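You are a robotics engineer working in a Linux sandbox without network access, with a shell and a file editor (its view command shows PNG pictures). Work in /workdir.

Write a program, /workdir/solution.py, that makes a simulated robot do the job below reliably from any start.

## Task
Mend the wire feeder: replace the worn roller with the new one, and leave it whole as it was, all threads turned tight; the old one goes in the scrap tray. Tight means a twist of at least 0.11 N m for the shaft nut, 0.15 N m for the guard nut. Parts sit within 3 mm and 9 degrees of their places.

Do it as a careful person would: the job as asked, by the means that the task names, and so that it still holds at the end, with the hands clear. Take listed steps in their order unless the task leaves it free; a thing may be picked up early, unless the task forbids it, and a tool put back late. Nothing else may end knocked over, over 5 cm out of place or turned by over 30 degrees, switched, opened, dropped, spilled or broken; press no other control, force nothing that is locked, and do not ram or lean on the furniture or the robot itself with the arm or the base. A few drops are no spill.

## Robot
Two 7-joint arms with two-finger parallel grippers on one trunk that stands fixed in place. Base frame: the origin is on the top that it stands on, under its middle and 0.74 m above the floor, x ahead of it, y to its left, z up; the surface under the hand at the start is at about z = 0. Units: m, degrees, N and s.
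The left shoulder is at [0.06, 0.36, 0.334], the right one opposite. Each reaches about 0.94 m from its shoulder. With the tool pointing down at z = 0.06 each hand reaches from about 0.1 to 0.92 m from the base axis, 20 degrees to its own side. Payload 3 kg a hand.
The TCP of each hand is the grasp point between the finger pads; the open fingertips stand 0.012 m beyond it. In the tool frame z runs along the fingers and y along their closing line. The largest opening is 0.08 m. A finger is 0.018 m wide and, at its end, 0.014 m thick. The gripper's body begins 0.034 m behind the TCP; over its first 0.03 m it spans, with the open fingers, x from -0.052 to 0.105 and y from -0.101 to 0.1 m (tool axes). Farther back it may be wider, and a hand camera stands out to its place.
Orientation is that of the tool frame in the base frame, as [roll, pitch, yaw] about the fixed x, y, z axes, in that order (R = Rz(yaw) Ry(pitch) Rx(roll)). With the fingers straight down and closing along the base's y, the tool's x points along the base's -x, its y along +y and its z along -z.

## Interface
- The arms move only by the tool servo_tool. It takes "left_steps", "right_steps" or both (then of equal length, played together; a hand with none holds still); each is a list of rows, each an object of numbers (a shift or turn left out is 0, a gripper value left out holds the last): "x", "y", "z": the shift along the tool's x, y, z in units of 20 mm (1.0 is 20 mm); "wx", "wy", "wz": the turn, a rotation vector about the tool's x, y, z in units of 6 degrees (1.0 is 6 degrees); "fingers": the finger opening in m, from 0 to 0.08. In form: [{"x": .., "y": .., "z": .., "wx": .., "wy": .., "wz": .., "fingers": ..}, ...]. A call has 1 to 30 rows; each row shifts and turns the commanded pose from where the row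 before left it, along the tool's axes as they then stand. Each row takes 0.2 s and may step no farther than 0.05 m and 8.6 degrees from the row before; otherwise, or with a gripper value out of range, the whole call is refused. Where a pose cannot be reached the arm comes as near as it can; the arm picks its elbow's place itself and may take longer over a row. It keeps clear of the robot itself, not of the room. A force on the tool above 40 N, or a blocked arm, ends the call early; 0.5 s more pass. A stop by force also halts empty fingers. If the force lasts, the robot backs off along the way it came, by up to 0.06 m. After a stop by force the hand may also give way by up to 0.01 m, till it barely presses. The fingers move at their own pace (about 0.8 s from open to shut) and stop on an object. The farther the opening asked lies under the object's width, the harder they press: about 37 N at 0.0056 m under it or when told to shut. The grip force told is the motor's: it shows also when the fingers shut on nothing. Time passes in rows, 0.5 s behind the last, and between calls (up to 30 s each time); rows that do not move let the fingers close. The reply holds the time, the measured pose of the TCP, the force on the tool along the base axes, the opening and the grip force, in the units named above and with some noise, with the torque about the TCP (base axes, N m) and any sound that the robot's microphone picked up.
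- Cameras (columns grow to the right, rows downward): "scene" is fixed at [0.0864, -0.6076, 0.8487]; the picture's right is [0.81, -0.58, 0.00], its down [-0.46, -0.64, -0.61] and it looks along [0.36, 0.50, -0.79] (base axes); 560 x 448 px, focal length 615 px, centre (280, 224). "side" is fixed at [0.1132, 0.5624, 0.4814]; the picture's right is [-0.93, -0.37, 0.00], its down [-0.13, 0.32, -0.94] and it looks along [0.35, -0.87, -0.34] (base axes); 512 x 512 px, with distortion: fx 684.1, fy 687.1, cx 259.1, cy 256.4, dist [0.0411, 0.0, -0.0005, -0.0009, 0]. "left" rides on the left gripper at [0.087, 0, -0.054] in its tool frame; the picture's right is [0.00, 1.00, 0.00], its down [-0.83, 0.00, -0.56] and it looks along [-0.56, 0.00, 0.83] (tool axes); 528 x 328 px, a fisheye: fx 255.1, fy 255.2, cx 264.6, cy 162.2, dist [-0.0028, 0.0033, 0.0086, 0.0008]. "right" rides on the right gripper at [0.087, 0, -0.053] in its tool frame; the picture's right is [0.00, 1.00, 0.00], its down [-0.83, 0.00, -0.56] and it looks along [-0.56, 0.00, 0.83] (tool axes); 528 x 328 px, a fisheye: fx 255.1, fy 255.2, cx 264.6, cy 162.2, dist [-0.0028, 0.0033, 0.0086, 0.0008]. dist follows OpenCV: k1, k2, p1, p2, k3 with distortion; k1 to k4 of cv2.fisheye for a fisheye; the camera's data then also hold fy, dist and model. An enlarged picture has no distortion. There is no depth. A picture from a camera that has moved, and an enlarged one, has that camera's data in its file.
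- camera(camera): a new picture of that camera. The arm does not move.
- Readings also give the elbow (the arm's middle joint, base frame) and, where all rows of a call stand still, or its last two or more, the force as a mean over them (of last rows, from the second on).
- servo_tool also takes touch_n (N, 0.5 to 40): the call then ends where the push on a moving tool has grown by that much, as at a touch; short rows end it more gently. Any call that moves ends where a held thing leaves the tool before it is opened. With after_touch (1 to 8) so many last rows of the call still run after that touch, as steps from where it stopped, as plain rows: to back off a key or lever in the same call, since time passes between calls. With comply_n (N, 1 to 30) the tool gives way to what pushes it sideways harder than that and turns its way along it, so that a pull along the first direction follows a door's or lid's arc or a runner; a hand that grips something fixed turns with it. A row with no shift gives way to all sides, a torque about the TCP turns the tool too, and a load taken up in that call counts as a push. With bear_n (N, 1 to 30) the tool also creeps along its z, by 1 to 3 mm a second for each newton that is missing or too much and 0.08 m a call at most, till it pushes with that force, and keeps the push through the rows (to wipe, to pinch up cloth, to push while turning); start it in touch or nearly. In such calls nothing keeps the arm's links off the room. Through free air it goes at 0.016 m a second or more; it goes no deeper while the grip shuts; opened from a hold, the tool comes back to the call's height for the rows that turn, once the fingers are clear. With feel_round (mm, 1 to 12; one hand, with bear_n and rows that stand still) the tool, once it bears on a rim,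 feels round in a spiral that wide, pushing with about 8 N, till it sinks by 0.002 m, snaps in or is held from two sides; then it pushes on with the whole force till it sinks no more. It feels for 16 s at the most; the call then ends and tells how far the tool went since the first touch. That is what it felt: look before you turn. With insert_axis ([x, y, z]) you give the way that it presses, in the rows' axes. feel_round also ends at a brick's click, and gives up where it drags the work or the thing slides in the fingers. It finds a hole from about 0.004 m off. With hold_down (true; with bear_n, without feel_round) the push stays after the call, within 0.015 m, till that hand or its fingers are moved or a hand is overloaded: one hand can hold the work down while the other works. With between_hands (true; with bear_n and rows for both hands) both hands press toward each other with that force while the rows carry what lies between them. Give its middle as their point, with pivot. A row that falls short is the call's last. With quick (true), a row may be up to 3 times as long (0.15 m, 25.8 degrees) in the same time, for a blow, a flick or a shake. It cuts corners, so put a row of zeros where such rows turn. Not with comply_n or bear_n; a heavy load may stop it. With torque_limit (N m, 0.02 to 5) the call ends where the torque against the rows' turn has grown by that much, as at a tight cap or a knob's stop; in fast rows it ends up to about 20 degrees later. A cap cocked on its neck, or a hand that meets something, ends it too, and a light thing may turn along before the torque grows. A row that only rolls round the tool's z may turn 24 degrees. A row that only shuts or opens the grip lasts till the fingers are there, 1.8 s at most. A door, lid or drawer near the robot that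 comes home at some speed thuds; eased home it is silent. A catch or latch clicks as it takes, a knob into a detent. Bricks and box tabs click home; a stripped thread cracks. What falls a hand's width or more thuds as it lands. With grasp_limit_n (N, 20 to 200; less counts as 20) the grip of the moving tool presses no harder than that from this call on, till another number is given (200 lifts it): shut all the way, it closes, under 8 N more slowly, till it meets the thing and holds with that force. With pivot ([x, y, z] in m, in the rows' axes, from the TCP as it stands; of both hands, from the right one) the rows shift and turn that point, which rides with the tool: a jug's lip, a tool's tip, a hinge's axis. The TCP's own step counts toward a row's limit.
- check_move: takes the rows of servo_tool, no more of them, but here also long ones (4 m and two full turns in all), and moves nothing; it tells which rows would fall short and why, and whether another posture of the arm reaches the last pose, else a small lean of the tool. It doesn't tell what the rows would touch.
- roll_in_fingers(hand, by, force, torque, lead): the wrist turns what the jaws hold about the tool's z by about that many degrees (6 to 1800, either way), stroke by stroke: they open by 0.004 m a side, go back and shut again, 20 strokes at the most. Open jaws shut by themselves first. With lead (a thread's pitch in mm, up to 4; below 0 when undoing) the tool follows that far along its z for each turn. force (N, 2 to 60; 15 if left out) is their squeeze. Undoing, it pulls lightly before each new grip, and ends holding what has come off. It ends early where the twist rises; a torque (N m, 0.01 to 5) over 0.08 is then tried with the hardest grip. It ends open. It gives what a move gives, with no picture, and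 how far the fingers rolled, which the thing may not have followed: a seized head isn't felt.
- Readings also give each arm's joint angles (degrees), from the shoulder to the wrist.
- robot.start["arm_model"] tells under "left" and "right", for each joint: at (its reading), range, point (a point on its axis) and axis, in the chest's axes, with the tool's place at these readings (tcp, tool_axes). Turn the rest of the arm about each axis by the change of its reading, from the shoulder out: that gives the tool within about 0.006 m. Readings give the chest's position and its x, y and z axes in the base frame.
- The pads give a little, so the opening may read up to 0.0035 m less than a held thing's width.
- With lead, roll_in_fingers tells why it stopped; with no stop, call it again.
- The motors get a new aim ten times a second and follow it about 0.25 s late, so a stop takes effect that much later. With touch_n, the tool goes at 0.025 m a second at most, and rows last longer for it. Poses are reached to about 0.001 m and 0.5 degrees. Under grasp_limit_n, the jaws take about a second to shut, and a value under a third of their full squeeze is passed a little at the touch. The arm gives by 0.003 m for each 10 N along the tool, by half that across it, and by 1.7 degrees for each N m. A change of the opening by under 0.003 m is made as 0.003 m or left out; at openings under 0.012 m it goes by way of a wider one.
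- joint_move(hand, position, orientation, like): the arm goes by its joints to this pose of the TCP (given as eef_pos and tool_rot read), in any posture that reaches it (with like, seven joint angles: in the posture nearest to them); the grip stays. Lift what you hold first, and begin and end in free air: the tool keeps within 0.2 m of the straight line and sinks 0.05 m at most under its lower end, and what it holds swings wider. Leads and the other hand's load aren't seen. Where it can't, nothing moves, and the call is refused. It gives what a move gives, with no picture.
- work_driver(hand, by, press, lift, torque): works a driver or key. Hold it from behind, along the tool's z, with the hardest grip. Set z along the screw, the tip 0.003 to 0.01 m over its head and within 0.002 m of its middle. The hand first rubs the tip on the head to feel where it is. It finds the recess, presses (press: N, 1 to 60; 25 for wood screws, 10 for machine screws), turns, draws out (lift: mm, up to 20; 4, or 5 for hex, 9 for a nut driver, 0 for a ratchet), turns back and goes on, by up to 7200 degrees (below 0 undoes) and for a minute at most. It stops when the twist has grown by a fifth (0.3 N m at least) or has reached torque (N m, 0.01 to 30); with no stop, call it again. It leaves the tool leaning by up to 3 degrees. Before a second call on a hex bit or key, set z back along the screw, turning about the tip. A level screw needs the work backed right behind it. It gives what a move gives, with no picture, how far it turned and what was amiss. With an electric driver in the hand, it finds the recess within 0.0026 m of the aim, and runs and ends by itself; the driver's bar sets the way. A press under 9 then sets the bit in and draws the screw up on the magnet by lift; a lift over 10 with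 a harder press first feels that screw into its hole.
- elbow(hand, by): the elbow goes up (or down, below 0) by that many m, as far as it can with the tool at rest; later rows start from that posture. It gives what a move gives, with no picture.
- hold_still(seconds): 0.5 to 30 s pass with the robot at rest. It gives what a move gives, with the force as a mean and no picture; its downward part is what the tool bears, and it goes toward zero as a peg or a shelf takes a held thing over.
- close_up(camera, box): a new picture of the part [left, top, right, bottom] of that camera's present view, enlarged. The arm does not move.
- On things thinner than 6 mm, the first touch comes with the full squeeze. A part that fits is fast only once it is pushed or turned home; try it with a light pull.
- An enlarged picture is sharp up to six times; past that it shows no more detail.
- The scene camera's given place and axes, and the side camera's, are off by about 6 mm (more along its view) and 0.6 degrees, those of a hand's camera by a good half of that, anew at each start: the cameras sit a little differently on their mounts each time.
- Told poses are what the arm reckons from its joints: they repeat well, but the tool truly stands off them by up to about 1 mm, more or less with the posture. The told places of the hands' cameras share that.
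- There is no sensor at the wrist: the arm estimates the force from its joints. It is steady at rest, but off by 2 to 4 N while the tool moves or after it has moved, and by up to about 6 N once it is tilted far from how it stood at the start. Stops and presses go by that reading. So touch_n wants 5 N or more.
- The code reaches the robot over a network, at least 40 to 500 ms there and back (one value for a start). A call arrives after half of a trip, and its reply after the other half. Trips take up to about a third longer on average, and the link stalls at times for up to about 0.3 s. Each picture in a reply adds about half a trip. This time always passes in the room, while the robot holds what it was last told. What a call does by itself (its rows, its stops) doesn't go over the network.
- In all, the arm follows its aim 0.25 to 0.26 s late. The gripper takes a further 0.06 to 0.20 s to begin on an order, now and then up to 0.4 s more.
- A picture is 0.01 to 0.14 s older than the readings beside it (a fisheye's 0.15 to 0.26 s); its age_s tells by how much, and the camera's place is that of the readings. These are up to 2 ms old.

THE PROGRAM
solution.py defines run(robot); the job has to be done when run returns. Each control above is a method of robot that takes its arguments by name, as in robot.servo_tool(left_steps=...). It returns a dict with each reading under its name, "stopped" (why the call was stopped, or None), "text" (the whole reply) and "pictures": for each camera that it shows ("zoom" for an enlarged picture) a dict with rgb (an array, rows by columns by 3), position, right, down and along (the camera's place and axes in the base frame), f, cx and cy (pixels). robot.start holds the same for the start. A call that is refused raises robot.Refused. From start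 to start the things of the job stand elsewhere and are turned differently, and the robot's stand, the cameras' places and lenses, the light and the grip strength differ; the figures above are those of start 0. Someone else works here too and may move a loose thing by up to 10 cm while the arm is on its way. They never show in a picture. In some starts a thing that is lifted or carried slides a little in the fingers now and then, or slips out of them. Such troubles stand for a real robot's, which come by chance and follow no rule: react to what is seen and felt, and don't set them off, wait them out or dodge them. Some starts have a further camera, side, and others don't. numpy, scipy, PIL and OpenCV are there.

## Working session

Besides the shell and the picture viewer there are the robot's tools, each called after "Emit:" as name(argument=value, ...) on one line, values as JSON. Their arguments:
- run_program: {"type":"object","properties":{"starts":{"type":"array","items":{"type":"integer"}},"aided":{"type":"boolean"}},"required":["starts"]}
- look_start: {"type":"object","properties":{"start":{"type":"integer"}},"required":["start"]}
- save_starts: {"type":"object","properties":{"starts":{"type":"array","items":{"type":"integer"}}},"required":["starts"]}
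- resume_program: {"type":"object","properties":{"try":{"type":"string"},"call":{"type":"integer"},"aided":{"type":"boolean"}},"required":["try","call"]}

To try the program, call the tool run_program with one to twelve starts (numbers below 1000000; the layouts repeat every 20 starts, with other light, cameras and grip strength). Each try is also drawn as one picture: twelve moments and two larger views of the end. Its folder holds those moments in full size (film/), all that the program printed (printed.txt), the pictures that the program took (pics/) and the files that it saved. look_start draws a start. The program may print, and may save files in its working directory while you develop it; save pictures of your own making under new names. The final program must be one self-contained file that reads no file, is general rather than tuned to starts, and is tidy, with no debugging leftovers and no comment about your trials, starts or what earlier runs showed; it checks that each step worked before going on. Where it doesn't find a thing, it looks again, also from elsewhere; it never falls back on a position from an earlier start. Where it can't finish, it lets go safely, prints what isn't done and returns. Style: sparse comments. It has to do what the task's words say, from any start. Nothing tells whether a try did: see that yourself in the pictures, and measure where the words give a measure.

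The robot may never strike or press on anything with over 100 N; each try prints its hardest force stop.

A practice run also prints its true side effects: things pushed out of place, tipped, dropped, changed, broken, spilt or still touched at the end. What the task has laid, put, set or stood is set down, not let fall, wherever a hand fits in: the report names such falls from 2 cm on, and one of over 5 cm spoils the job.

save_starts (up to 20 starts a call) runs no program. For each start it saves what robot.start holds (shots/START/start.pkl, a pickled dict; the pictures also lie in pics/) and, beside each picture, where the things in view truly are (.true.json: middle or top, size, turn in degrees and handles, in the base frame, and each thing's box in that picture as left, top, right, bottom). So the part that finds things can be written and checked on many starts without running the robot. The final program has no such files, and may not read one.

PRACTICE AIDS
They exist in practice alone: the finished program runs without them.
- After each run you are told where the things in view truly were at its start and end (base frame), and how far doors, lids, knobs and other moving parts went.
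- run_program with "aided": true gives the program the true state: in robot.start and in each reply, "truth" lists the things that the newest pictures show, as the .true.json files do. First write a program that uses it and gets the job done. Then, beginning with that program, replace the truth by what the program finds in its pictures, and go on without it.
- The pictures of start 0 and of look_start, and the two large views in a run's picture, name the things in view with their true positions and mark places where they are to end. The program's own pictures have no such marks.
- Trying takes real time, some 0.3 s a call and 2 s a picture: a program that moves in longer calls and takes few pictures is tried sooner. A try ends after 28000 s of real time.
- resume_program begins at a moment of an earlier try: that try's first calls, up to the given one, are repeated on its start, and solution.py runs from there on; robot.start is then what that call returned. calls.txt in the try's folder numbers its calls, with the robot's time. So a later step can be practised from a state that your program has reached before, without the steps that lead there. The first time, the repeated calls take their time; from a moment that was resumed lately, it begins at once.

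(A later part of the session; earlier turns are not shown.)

Emit:
run_program(starts=[220,221,222,236], aided=true)

```text
start 220: the program ran to its end; ended at 827 s after 486 calls; force stops 0; side effects: none; picture: runs/035_start220/film.png
truly, at the start (base frame, m): new roller middle [0.288, -0.252, 0.008], turned 86.0 degrees; shaft collar middle [0.368, -0.13, 0.069], turned -90.0 degrees; pressure yoke middle [0.395, -0.13, 0.06], turned -90.0 degrees; roller guard middle [0.368, -0.13, 0.106], turned -90.0 degrees; shaft nut middle [0.368, -0.13, 0.082], turned -90.0 degrees; guard nut middle [0.368, -0.178, 0.109], turned -90.0 degrees; worn roller middle [0.368, -0.13, 0.057], turned -90.0 degrees; scrap top [0.377, -0.346, 0.004], turned -15.0 degrees; feeder leaflet middle [0.623, -0.209, 0.133], turned -88.0 degrees; spool nut middle [0.38, 0.0, 0.098], turned -90.0 degrees; wire spool middle [0.38, 0.0, 0.068], turned -90.0 degrees; scrap tray middle [0.377, -0.346, 0.015], turned -15.0 degrees
truly, at the end (base frame, m): new roller middle [0.368, -0.13, 0.057], turned -180.0 degrees; shaft collar middle [0.368, -0.13, 0.069], turned -72.0 degrees; pressure yoke middle [0.395, -0.13, 0.06], turned -90.0 degrees; roller guard middle [0.368, -0.129, 0.106], turned -90.0 degrees; shaft nut middle [0.368, -0.13, 0.082], turned 99.0 degrees; guard nut middle [0.368, -0.178, 0.108], turned 38.0 degrees; worn roller middle [0.378, -0.344, 0.012], turned -151.0 degrees; scrap top [0.377, -0.346, 0.004], turned -15.0 degrees; spool nut middle [0.38, 0.0, 0.098], turned -90.0 degrees; wire spool middle [0.38, 0.0, 0.068], turned -90.0 degrees; centre disc middle [0.475, 0.27, 0.014], turned 90.0 degrees; stem parts board middle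 [0.375, 0.315, 0.011], turned -90.0 degrees; spoon leaf middle [0.395, 0.332, 0.034], turned -90.0 degrees; petal holder middle [0.475, 0.355, 0.019], turned -90.0 degrees
DONE

start 221: the program ran to its end; ended at 203 s after 117 calls; force stops 0; side effects: wf yoke is still touched; picture: runs/035_start221/film.png
truly, at the start (base frame, m): new roller middle [0.208, -0.195, 0.008], turned -112.0 degrees; shaft collar middle [0.318, -0.23, 0.069], turned -90.0 degrees; pressure yoke middle [0.345, -0.23, 0.06], turned -90.0 degrees; roller guard middle [0.318, -0.23, 0.106], turned -90.0 degrees; shaft nut middle [0.318, -0.23, 0.082], turned -90.0 degrees; guard nut middle [0.318, -0.278, 0.109], turned -90.0 degrees; worn roller middle [0.318, -0.23, 0.057], turned -90.0 degrees; scrap top [0.273, -0.419, 0.004], turned -93.0 degrees; feeder leaflet middle [0.58, -0.18, 0.133], turned -94.0 degrees; scrap tray middle [0.273, -0.419, 0.015], turned -93.0 degrees; spool nut middle [0.33, -0.1, 0.098], turned -90.0 degrees; centre disc middle [0.425, 0.17, 0.014], turned 90.0 degrees; wire spool middle [0.33, -0.1, 0.068], turned -90.0 degrees
truly, at the end (base frame, m): new roller middle [0.208, -0.195, 0.008], turned -112.0 degrees; shaft collar middle [0.318, -0.23, 0.069], turned -90.0 degrees; pressure yoke middle [0.344, -0.23, 0.065], turned -90.0 degrees; roller guard middle [0.178, -0.099, 0.011], turned 0.0 degrees; shaft nut middle [0.318, -0.23, 0.082], turned -90.0 degrees; guard nut middle [0.275, 0.014, 0.01], turned -121.0 degrees; worn roller middle [0.318, -0.23, 0.057], turned -90.0 degrees; scrap top [0.273, -0.419, 0.004], turned -93.0 degrees; spool nut middle [0.33, -0.1, 0.098], turned -90.0 degrees; wire spool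 middle [0.33, -0.1, 0.068], turned -90.0 degrees; scrap tray middle [0.273, -0.419, 0.015], turned -93.0 degrees; feeder leaflet middle [0.58, -0.18, 0.133], turned -94.0 degrees; stem sleeve middle [0.215, 0.16, 0.028], turned 90.0 degrees; spoon leaf middle [0.345, 0.232, 0.034], turned -90.0 degrees; centre disc middle [0.425, 0.17, 0.014], turned 90.0 degrees; spoon leaf middle [0.275, 0.232, 0.034], turned -90.0 degrees
FAIL Stuck('the yoke does not come free')

start 222: the program ran to its end; ended at 1012 s after 595 calls; force stops 1, the hardest at 56 N; side effects: none; picture: runs/035_start222/film.png
truly, at the start (base frame, m): new roller middle [0.257, -0.205, 0.008], turned -129.0 degrees; shaft collar middle [0.368, -0.23, 0.069], turned -90.0 degrees; pressure yoke middle [0.395, -0.23, 0.06], turned -90.0 degrees; roller guard middle [0.368, -0.23, 0.106], turned -90.0 degrees; shaft nut middle [0.368, -0.23, 0.082], turned -90.0 degrees; guard nut middle [0.368, -0.278, 0.109], turned -90.0 degrees; worn roller middle [0.368, -0.23, 0.057], turned -90.0 degrees; scrap top [0.247, -0.44, 0.004], turned 167.0 degrees; spool nut middle [0.38, -0.1, 0.098], turned -90.0 degrees; wire spool middle [0.38, -0.1, 0.068], turned -90.0 degrees; feeder leaflet middle [0.603, -0.194, 0.133], turned -91.0 degrees; scrap tray middle [0.247, -0.44, 0.015], turned 167.0 degrees; centre disc middle [0.475, 0.17, 0.014], turned 90.0 degrees; spoon leaf middle [0.395, 0.232, 0.034], turned -90.0 degrees; petal holder middle [0.475, 0.255, 0.019], turned -90.0 degrees; stem sleeve middle [0.265, 0.16, 0.028], turned 90.0 degrees
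truly, at the end (base frame, m): new roller middle [0.368, -0.23, 0.057], turned -179.0 degrees; shaft collar middle [0.369, -0.23, 0.069], turned -142.0 degrees; pressure yoke middle [0.395, -0.23, 0.06], turned -90.0 degrees; roller guard middle [0.369, -0.23, 0.106], turned -90.0 degrees; shaft nut middle [0.368, -0.23, 0.082], turned -132.0 degrees; guard nut middle [0.368, -0.278, 0.108], turned 169.0 degrees; worn roller middle [0.248, -0.442, 0.012], turned 102.0 degrees; scrap top [0.247, -0.441, 0.004], turned 167.0 degrees; stem sleeve middle [0.265, 0.16, 0.028], turned 90.0 degrees; spool nut middle [0.38, -0.1, 0.098], turned -90.0 degrees; stem sleeve middle [0.265, 0.215, 0.028], turned 90.0 degrees; spoon leaf middle [0.325, 0.232, 0.034], turned -90.0 degrees; spoon leaf middle [0.395, 0.232, 0.034], turned -90.0 degrees; stem parts board middle [0.375, 0.215, 0.011], turned -90.0 degrees; stem sleeve middle [0.265, 0.27, 0.028], turned 90.0 degrees; wire spool middle [0.38, -0.1, 0.068], turned -90.0 degrees
found guard [-167  232    0] t0; found worn roller [-119 -211    4] t0; DONE

start 236: the program ran to its end; ended at 891 s after 569 calls; force stops 0; side effects: none; picture: runs/035_start236/film.png
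truly, at the start (base frame, m): new roller middle [0.464, -0.16, 0.008], turned -20.0 degrees; shaft collar middle [0.368, -0.13, 0.069], turned -90.0 degrees; pressure yoke middle [0.395, -0.13, 0.06], turned -90.0 degrees; roller guard middle [0.368, -0.13, 0.106], turned -90.0 degrees; shaft nut middle [0.368, -0.13, 0.082], turned -90.0 degrees; guard nut middle [0.368, -0.178, 0.109], turned -90.0 degrees; worn roller middle [0.368, -0.13, 0.057], turned -90.0 degrees; scrap top [0.42, -0.306, 0.004], turned -92.0 degrees; feeder leaflet middle [0.614, -0.048, 0.133], turned -94.0 degrees; spool nut middle [0.38, 0.0, 0.098], turned -90.0 degrees; scrap tray middle [0.42, -0.306, 0.015], turned -92.0 degrees; wire spool middle [0.38, 0.0, 0.068], turned -90.0 degrees; centre disc middle [0.475, 0.27, 0.014], turned 90.0 degrees
truly, at the end (base frame, m): new roller middle [0.368, -0.13, 0.057], turned -1.0 degrees; shaft collar middle [0.369, -0.13, 0.069], turned -78.0 degrees; pressure yoke middle [0.395, -0.129, 0.06], turned -90.0 degrees; roller guard middle [0.369, -0.13, 0.106], turned -90.0 degrees; shaft nut middle [0.368, -0.13, 0.082], turned 142.0 degrees; guard nut middle [0.368, -0.178, 0.108], turned 36.0 degrees; worn roller middle [0.42, -0.306, 0.012], turned 148.0 degrees; scrap top [0.42, -0.306, 0.004], turned -92.0 degrees; spool nut middle [0.38, 0.0, 0.098], turned -90.0 degrees; wire spool middle [0.38, 0.0, 0.068], turned -90.0 degrees; stem sleeve middle [0.265, 0.26, 0.028], turned 90.0 degrees; stem sleeve middle [0.265, 0.315, 0.028], turned 90.0 degrees; centre disc middle [0.475, 0.27, 0.014], turned 90.0 degrees; spoon leaf middle [0.325, 0.332, 0.034], turned -90.0 degrees; stem parts board middle [0.375, 0.315, 0.011],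 turned -90.0 degrees; spoon leaf middle [0.395, 0.332, 0.034], turned -90.0 degrees
found shaft nut [-162  206    0] t0; DONE
```

```bash
cd /workdir; ls; ls dev dev/t; wc -l dev/*.py solution.py; ls runs | tail -20
```

```text
__pycache__
dev
dev_bak1
lst.py
m1.png
m2.png
pics
runs
shots
solution.py
start0
dev:
a_head.py
b_view.py
c_find.py
d_part.py
e_arm.py
ed.py
f_room.py
g_job.py
kin.py
lg.sh
lib.py
lm.py
mk.sh
mont.py
old
t
x_drops.py
x_rest.py
x_stress.py
x_yoke.py
y_drop.py
z_dbg.py

dev/t:
a.txt
b.txt
cases.py
chg.py
common.py
loc.py
loc2.py
loc3.py
neg.py
v1.py
v2.py
v3.py
v4.py
v5.py
v6.py
v7.py
   127 dev/a_head.py
    90 dev/b_view.py
   222 dev/c_find.py
   110 dev/d_part.py
   202 dev/e_arm.py
    15 dev/ed.py
   106 dev/f_room.py
   597 dev/g_job.py
    53 dev/kin.py
    92 dev/lib.py
    13 dev/lm.py
    14 dev/mont.py
    35 dev/x_drops.py
    23 dev/x_rest.py
    33 dev/x_stress.py
    15 dev/x_yoke.py
    30 dev/y_drop.py
    93 dev/z_dbg.py
  1547 solution.py
  3417 total
033_start130
033_start133
033_start134
033_start136
034_start200
034_start201
034_start202
034_start203
034_start204
034_start205
034_start206
034_start207
034_start208
034_start209
034_start210
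034_start211
035_start220
035_start221
035_start222
035_start236
```

```bash
cd /workdir; cat dev/a_head.py dev/b_view.py dev/c_find.py
```

```text
"""Replaces the wire feeder's worn roller. The left hand works; the right one holds the yoke."""
import heapq
from functools import cached_property, lru_cache

import cv2
import numpy as np
from scipy.ndimage import distance_transform_edt, gaussian_filter1d
from scipy.optimize import least_squares
from scipy.spatial import ConvexHull
from scipy.spatial.transform import Rotation

DOWN = np.diag([-1.0, 1.0, -1.0])
UP = np.array([0.0, 0.0, 1.0])
EYE = np.array([0.087, 0.0, -0.0535])
GAZE = np.array([-0.5613, 0.0, 0.8276])
PINCH = 0.006
TRAVEL = 0.17
LOW = 0.024
LEANS = (-28, 48)
GRIP = 40
STROKE = 240
PULL = 0.004
THREAD = 0.006
LEAD = 0.001

WORK = (0.35, -0.15)
CELL = 0.004
SHIFTS = ((0, 0, 0), (0.03, -0.06, 0.04), (0.0, 0.07, 0.04))
OVERVIEWS = (((0.22, -0.15, 0.33), 0), ((0.33, 0.0, 0.33), -90), ((0.38, -0.15, 0.33), -180))
REST = {'left': ((0.33, 0.12, 0.33), -90), 'right': ((0.30, -0.62, 0.38), 0)}
TRAY = (0.055, 0.045)

# The feeder's measures, from the foot of its shaft, with y toward the spool.
DECK = 0.0453
CASE = ((0.012, 0.0555), (0.0635, 0.1335))
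PLATE = ((0.012, -0.0049), (0.0496, 0.0645))
SPOOL = (0.012, 0.13)
FITTINGS = [  # centre, half sides, rounding, top
    (CASE[0], (0.011, 0.155), 0.0, 0.008),
    (SPOOL, (0, 0), 0.049, 0.091), (SPOOL, (0, 0), 0.016, 0.107),
    ((0, 0), (0, 0), 0.009, 0.049), ((0, 0), (0.004, 0.004), 0.0, 0.063), ((0, 0), (0, 0), 0.003, 0.083),
    ((0, -0.048), (0, 0), 0.003, 0.111), ((0, 0.048), (0, 0), 0.003, 0.104)]
for way in (-1, 1):
    FITTINGS += [((0, 0.048 * way), (0, 0), 0.006, 0.095), ((0.035, 0.026 * way), (0, 0), 0.003, 0.063),
                 ((0.0195, 0.058 * way), (0.006, 0.005), 0.0, 0.063), ((0.0195, 0.036 * way), (0, 0.018), 0.002, 0.059)]


class Slipped(Exception):
    """The part isn't in the fingers."""


class Stuck(Exception):
    """A step can't be done."""


class OutOfReach(Stuck):
    """A step can't be done with this arm."""


def turn(axis, deg):
    return Rotation.from_euler(axis, deg, degrees=True).as_matrix()


def facing(yaw, pitch=0.0):
    """Tool pointing down; a pitch above 0 lifts the camera's side."""
    return turn('z', yaw) @ turn('y', pitch) @ DOWN


def wrap(a, period=360.0):
    return (a + period / 2) % period - period / 2


def heading(R):
    return wrap(np.degrees(np.arctan2(R[1, 1], R[0, 1])) - 90)


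def pitch_of(R):
    return np.degrees(np.arctan2(R[2, 0], -R[2, 2]))


def tilt_of(R):
    return np.degrees(np.arccos(np.clip(R[2, 2], -1, 1)))


def angle(A, B):
    return np.degrees(Rotation.from_matrix(A.T @ B).magnitude())


def at(p, z):
    return np.array([p[0], p[1], z], float)


def apart(a, b):
    return np.linalg.norm(np.asarray(a)[..., :2] - np.asarray(b)[:2], axis=-1)


def ramp(v, lo, hi):
    return np.clip((v - lo) / (hi - lo), 0, 1)


def grid(centre, half, res, z):
    t = np.arange(-round(half / res), round(half / res) + 1) * res
    return np.stack(np.broadcast_arrays(centre[0] + t[:, None], centre[1] + t, z), -1)


def slab(points, centre, half, yaw=0.0):
    """Level distance to a rectangle, below 0 inside it."""
    c, s = np.cos(np.radians(yaw)), np.sin(np.radians(yaw))
    x, y = points[..., 0] - centre[0], points[..., 1] - centre[1]
    u, v = np.abs(c * x + s * y) - half[0], np.abs(c * y - s * x) - half[1]
    return np.hypot(np.maximum(u, 0), np.maximum(v, 0)) + np.minimum(np.maximum(u, v), 0)


def sphere(n):
    """Directions spread evenly."""
    k = np.arange(n)
    z = 1 - (2 * k + 1) / n
    return np.c_[np.sqrt(1 - z * z)[:, None] * np.c_[np.cos(2.39996 * k), np.sin(2.39996 * k)], z].astype(np.float32)


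MAP = grid(WORK, 0.5, CELL, 0.0)
SIGHTS = sphere(300)


def on_map(layer, points, corner=MAP[0, 0], res=CELL):
    cell = np.clip(((points[..., :2] - corner[:2]) / res + 0.5).astype(int), 0, len(layer) - 1)
    return layer[cell[..., 0], cell[..., 1]]


def tones(rgb):
    """Redness, blueness and brightness of colours that are given against the table's."""
    r, g, b = np.moveaxis(rgb + 0.03, -1, 0)
    return np.log(r / g), np.log(b / g), rgb.mean(-1)


class View:
    """A hand camera's picture; fix is the camera's shift and turn on its mount, in tool axes."""

    def __init__(self, pic, tool, opening, fix, white):
        self.pic, self.tool, self.opening = pic, tool, opening
        self.rgb = (pic['rgb'] / white).astype(np.float32)
        self.mount(fix)

    def mount(self, fix):
        told = np.array([self.pic['right'], self.pic['down'], self.pic['along']]).T
        self.p = np.array(self.pic['position']) + self.tool @ fix[:3]
        self.R = Rotation.from_rotvec(self.tool @ fix[3:]).as_matrix() @ told

    def project(self, points):
        pic = self.pic
        x, y, z = np.moveaxis((points - self.p) @ self.R, -1, 0)
        if pic.get('model') == 'fisheye':
            r = np.hypot(x, y) + 1e-9
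            a = np.minimum(np.arctan2(r, z), 1.3)
            k = a * np.polyval([*pic['dist'][::-1], 1], a * a) / r
        else:
            k = 1 / np.maximum(z, 1e-3)
        return np.stack([pic['cx'] + pic['f'] * k * x, pic['cy'] + pic.get('fy', pic['f']) * k * y], -1)

    def behind_hand(self, points):
        d = (points - self.p) @ self.tool
        hidden = d @ GAZE < 0.52 * np.linalg.norm(d, axis=-1)
        for x in (0.011, -0.011):
            k = (x - EYE[0]) / np.minimum(d[..., 0], -1e-6)
            y, z = np.abs(k * d[..., 1]) - self.opening / 2, EYE[2] + k * d[..., 2]
            hidden |= (z < 0.016) & (y > -0.003) & (y < 0.035) | (z < -0.026)
        return hidden

    def sample(self, points):
        """The colours at a grid of points, and which of the points are in sight."""
        uv = self.project(points).astype(np.float32)
        h, w = self.rgb.shape[:2]
        seen = (uv > 1).all(-1) & (uv < [w - 2, h - 2]).all(-1) & ~self.behind_hand(points)
        return cv2.remap(self.rgb, uv, None, cv2.INTER_LINEAR), seen

    def trace(self, points, normals, reach, tone):
        """Where the tone rises most steeply along each normal, and by how much it does."""
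        t = np.linspace(-reach, reach, 61)
        rgb, seen = self.sample(points[:, None] + t[:, None] * normals[:, None])
        rise = gaussian_filter1d(tone(rgb), 2.0, axis=1, order=1, mode='nearest')
        row, k = np.arange(len(points)), rise[:, 1:-1].argmax(1) + 1
        a, b, c = rise[row, k - 1], rise[row, k], rise[row, k + 1]
        shift = t[k] + (t[1] - t[0]) * np.clip((c - a) / (2 * (2 * b - a - c) + 1e-9), -1, 1)
        return points + shift[:, None] * normals, 5 * b * seen.all(1)

    @cached_property
    def slopes(self):
        """The picture's slopes down and across, without those of soft shadows, in tenths of its grain."""
        image = self.rgb @ np.float32([[1 / 3, 0.4, 0.25], [1 / 3, -0.4, 0.25], [1 / 3, 0, -0.5]])
        fine, broad = (np.array(np.gradient(cv2.GaussianBlur(image, (0, 0), s), axis=(0, 1))) for s in (1.3, 5.2))
        slope = np.hypot(*fine) + 1e-9
        crisp = np.maximum(slope - 0.7 * np.hypot(*broad), 0)
        grain = max(np.percentile(slope.max(-1), 30), 0.001)
        return np.take_along_axis(fine * crisp / slope, crisp.argmax(-1)[None, ..., None], -1)[..., 0] * 10 / grain

    @cached_property
    def edges(self):
        """How many pixels it is to the nearest edge, for each of eight directions."""
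        dy, dx = self.slopes
        edge = cv2.Canny(dx.astype(np.int16), dy.astype(np.int16), 22, 40, L2gradient=True) > 0
        way = np.degrees(np.arctan2(dx, -dy))
        far = np.float32([distance_transform_edt(~edge | (np.abs(wrap(way - 22.5 * k, 180)) > 22)) for k in range(8)])
        far[:, [0, -1]] = far[:, :, [0, -1]] = 1000
        return far

    def misses(self, part, feet, turns):
        """For each of many poses, how far the points of the part's outline lie from edges that run their way."""
        A = (turns.transpose(0, 2, 1) @ self.R).astype(np.float32)
        b = ((feet - self.p) @ self.R).astype(np.float32)[:, None]
        points, tangents = part.outlines[:, (-(A * b).sum(-1) @ SIGHTS.T).argmax(1)] @ A
        points += b
        depth, f = points[..., 2], np.float32(self.pic['f'])
        x, y = points[..., 0] / depth, points[..., 1] / depth
        way = np.arctan2(tangents[..., 1] - y * tangents[..., 2], tangents[..., 0] - x * tangents[..., 2])
        u = np.clip((f * x + (self.pic['cx'] + 0.5)).astype(int), 0, self.rgb.shape[1] - 1)
        v = np.clip((f * y + (self.pic['cy'] + 0.5)).astype(int), 0, self.rgb.shape[0] - 1)
        return self.edges[(way * (8 / np.pi) + 8.5).astype(int) % 8, v, u] * depth / f


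def yellow(rgb):
    red, blue, _ = tones(rgb)
    return ramp(-blue, 0.3, 0.6) * ramp(red, 0.62, 0.45) * ramp(red, -0.1, 0.05)


def green(rgb):
    return ramp(-tones(rgb)[0], 0.15, 0.35)


def crimson(rgb):
    red, blue, _ = tones(rgb)
    return ramp(red + blue, 0.3, 0.7) * ramp(red, 0.2, 0.5)


def rust(rgb):
    red, blue, _ = tones(rgb)
    return ramp(red, 0.15, 0.35) * ramp(blue, -0.7, -0.5)


def black(rgb):
    """Dark, or slate blue where it mirrors the light."""
    red, blue, light = tones(rgb)
    dark = ramp(light + 0.5 * np.maximum(np.abs(red), -blue), 0.48, 0.28)
    return np.maximum(dark, ramp(blue, 0.05, 0.13) * ramp(light, 1.15, 0.95))


def steel(rgb):
    red, blue, light = tones(rgb)
    return ramp(blue, 0.04, 0.12) * ramp(light, 0.42, 0.62)


def grey(rgb):
    red, blue, _ = tones(rgb)
    return ramp(np.maximum(np.abs(red), -blue), 0.3, 0.15)


def blend(views, points, tone, unseen=0.0):
    total, count = 0.0, 0
    for view in views:
        rgb, seen = view.sample(points)
        total, count = total + tone(rgb) * seen, count + seen
    return np.where(count > 0, total / np.maximum(count, 1), unseen).astype(np.float32)


def share(mask):
    return (mask / max(mask.sum(), 1)).astype(np.float32)


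def best_match(image, points, stencils, allowed=1.0):
    """Score, place and key of the best among (key, stencil) pairs."""
    best = (-np.inf, None, None)
    for key, stencil in stencils:
        score = cv2.filter2D(image, -1, stencil, borderType=cv2.BORDER_CONSTANT) * allowed
        cell = np.unravel_index(score.argmax(), score.shape)
        if score[cell] > best[0]:
            best = (float(score[cell]), points[cell], key)
    return best


def find_feeder(views):
    """Score, foot of the shaft and heading of the feeder, roughly."""
    points, local = grid(WORK, 0.42, 0.004, DECK), grid((0, 0), 0.2, 0.004, 0)

    def stencil(yaw):
        q = local @ turn('z', yaw)
        box, deck = slab(q, *CASE), slab(q, *PLATE)
        spool = np.linalg.norm(q[..., :2] - SPOOL, axis=-1)
        frame = (box < 0) & (deck > 0) & (spool > 0.055)
        return share(frame) - 0.5 * share(deck < 0) - 0.25 * share(spool < 0.035) - 0.25 * share((box > 0) & (box < 0.025))

    image = blend(views, points, yellow)
    yaw = best_match(image, points, ((a, stencil(a)) for a in range(-180, 180, 6)))[2]
    score, p, yaw = best_match(image, points, ((a, stencil(a)) for a in range(yaw - 5, yaw + 6)))
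    return score, at(p, 0), yaw


def fit_deck(views, shaft, yaw, fix):
    """Fits the feeder's place and the camera's mount to the deck's edges; gives the share that fits."""
    centre, half = np.array(PLATE[0]), np.array(PLATE[1])
    normals = np.repeat([[1, 0], [-1, 0], [0, 1], [0, -1]], 24, axis=0)
    along = np.tile(np.linspace(-0.9, 0.9, 24), 4)[:, None] * normals[:, ::-1]
    rim = np.c_[centre + half * (normals + along), np.full(96, DECK)]
    normals = np.c_[normals, np.zeros(96)]
    x = np.r_[shaft[:2], np.radians(yaw), fix]
    pose = lambda x: (at(x, 0), turn('z', np.degrees(x[2])))

    def misses(x):
        p, R = pose(x)
        out = []
        for view, rays, used in sights:
            view.mount(x[3:])
            d = rays @ view.R.T
            hit = view.p + d * ((DECK - view.p[2]) / d[:, 2:])
            out.append((((hit - p) @ R - rim[used]) * normals[used]).sum(1))
        return np.concatenate(out)

    for reach, noise in ((0.011, 0.004), (0.008, 0.002), (0.005, 0.0007), (0.003, 0.0003)):
        p, R = pose(x)
        sights = []
        for view in views:
            view.mount(x[3:])
            found, step = view.trace(p + rim @ R.T, normals @ R.T, reach, lambda c: c[..., 1] - c[..., 2] / 1.17)
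            used = step > 0.04
            sights.append((view, ((found - view.p) @ view.R)[used], used))
        soften = lambda e: np.sign(e) * np.sqrt(np.log1p(e * e))
        prior = [0.003] * 3 + [0.006] * 3
        x = least_squares(lambda x: np.r_[0.5 * soften(misses(x) / noise), x[3:] / prior], x, x_scale=0.001).x
    return (np.abs(misses(x)) < 0.001).sum() / (96 * len(views)), at(x, 0), np.degrees(x[2]), x[3:]


def find_tray(views, near, span):
    points, local = grid(near, span + 0.08, 0.002, 0.022), grid((0, 0), 0.09, 0.002, 0)

    def stencil(yaw):
        d = slab(local, (0, 0), TRAY, yaw)
        return share(d < 0) - 0.5 * share((d > 0) & (d < 0.015))

    score, p, yaw = best_match(blend(views, points, green, 0.3), points, ((a, stencil(a)) for a in range(0, 180, 4)))
    return score, at(p, 0), yaw


def table_map(views):
    """Which cells of the map show bare table in at least one of the views."""
    bare = np.zeros(MAP.shape[:2], np.uint8)
    for view in views:
        rgb, seen = view.sample(MAP)
        red, blue, light = tones(cv2.GaussianBlur(rgb, (0, 0), 1.0))
        plain = seen & (np.abs(red) < 0.07) & (blue < 0.07) & (blue > -0.12) & (light > 0.45)
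        bare |= cv2.morphologyEx(plain.astype(np.uint8), cv2.MORPH_OPEN, np.ones((5, 5), np.uint8))
    _, labels, stats, _ = cv2.connectedComponentsWithStats(bare, connectivity=4)
    return labels == 1 + stats[1:, cv2.CC_STAT_AREA].argmax()


def change_map(before, after):
    """How thickly new edges lie in each cell of the map."""
    points, total, count = MAP + UP * 0.012, 0.0, 0
    for old, new in zip(before, after):
        fresh = np.hypot(*new.slopes) > 25 + 1.4 * cv2.dilate(np.hypot(*old.slopes), np.ones((5, 5)))
        fresh = cv2.GaussianBlur(np.float32(fresh), (0, 0), 2)
        seen = new.sample(points)[1]
        total, count = total + seen * cv2.remap(fresh, np.float32(new.project(points)), None, cv2.INTER_LINEAR), count + seen
    return cv2.GaussianBlur(total / np.maximum(count, 1) ** 0.7, (0, 0), 1.8)


def shadow(view, solids, centre, half, res):
    """Which cells of a level grid the solids cover, as the view sees them."""
    n = round(half / res)
    mask = np.zeros((2 * n + 1, 2 * n + 1), np.uint8)
    for solid in solids:
        q = view.p + (solid - view.p) * ((centre[2] - view.p[2]) / (solid[:, 2:] - view.p[2]))
        corners = np.round(((q - centre)[:, 1::-1] / res + n) * 16).astype(np.int32)
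        cv2.fillConvexPoly(mask, cv2.convexHull(corners), 1, shift=4)
    return mask > 0


def match_outline(view, part, near, span, turns, res, allowed=None):
    """Score, foot and turn of the part's outline where it fits best, resting at near's height."""
    centre = near + UP * part.height / 2
    half = part.reach + 0.006
    points = grid(centre, span + half, res, centre[2])

    def stencil(R):
        mask = shadow(view, part.placed(near + UP * part.lift(R), R), centre, half, res)
        return share(mask) - share(~mask & (distance_transform_edt(~mask) * res < 0.003))

    allowed = (apart(points, near) <= span) & (True if allowed is None else allowed(points))
    image = blend([view], points, part.tone, 0.4)
    score, p, R = best_match(image, points, ((R, stencil(R)) for R in turns), allowed)
    return score, at(p, near[2] + part.lift(R)), R


def match_square(view, top, span):
    """Contrast, middle and heading of a roller's square hole."""
    points, local = grid(top, span + 0.012, 0.0002, top[2]), grid((0, 0), 0.011, 0.0002, 0)

    def stencil(yaw):
        d = slab(local, (0, 0), (0.0045, 0.0045), yaw)
        return share((d < 0) & (d > -0.0025)) - share((d > 0) & (d < 0.0025))

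    image = blend([view], points, lambda rgb: -np.log(rgb.mean(-1) + 0.1))
    level = np.median(image[apart(points, top) < 0.015])
    image = ramp(image - level, 0.1, 0.45).astype(np.float32)
    allowed = apart(points, top) <= span
    yaw = best_match(image, points, ((a, stencil(a)) for a in range(0, 90, 6)), allowed)[2]
    return best_match(image, points, ((a, stencil(a)) for a in range(yaw - 5, yaw + 6)), allowed)


def fit_pose(views, part, near, span, relief):
    """Score, foot and turn of the part, lying any way round, where its edges fit those in the views best."""
    rng = np.random.default_rng(0)
    middle = UP * part.height / 2
    corners = np.concatenate([s if len(s) == 8 else s.reshape(-1, 2, 3)[::3].reshape(-1, 3) for s in part.solids]) - middle
    body, size = np.r_[corners, corners / 2], np.linalg.norm(corners, axis=1).max()
    ground = grid(near, span + size + 0.02, 0.001, 0)
    heights = relief(ground)

    def score(c, R, slack):
        fit = np.mean([1 - np.minimum(view.misses(part, c - R @ middle, R) / slack, 1) ** 2 for view in views], axis=(0, 2))
        points = c[:, None] + body @ R.transpose(0, 2, 1)
        sunk = on_map(heights, points, ground[0, 0], 0.001) - points[..., 2]
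        afloat = ramp(-sunk.max(1), 0.002, 0.006) * (c[:, 2] < DECK)
        return fit - 1.5 * ramp(sunk, 0.001, slack + 0.004).mean(1) - 0.2 * afloat

    n = int(60000 * max(1.0, span / 0.02) ** 1.6)
    c, R = near + rng.uniform(-span, span, (n, 3)), Rotation.from_quat(rng.normal(size=(n, 4))).as_matrix()
    R[::8] = turn('z', rng.uniform(0, 360, (len(R[::8]), 1)))
    floor = np.minimum(on_map(heights, c, ground[0, 0], 0.001), DECK)
    c[:, 2] = floor - (R[:, 2] @ corners.T).min(1) + np.maximum(0, rng.uniform(-1, 1, n)) * (0.01 + 1.2 * floor)
    for slack, n in ((0.005, 3000), (0.004, 1500), (0.003, 600), (0.002, 200), (0.0013, 80), (0.001, 30)):
        s = np.concatenate([score(c[i:i + 3000], R[i:i + 3000], slack) for i in range(0, len(c), 3000)])
        best = np.argsort(-s)[:n]
        c, R, s = c[best], R[best], s[best]
        for _ in range(12 if n > 500 else 40):
            shift, swing = slack * rng.uniform(0.1, 0.6, (n, 1)) * rng.normal(size=(2, n, 3))
            c2, R2 = c + shift, Rotation.from_rotvec(1.5 * swing / size).as_matrix() @ R
            s2 = score(c2, R2, slack)
            gain = s2 > s
            c[gain], R[gain], s[gain] = c2[gain], R2[gain], s2[gain]
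    k = s.argmax()
    return s[k], c[k] - R[k] @ middle, R[k]
```

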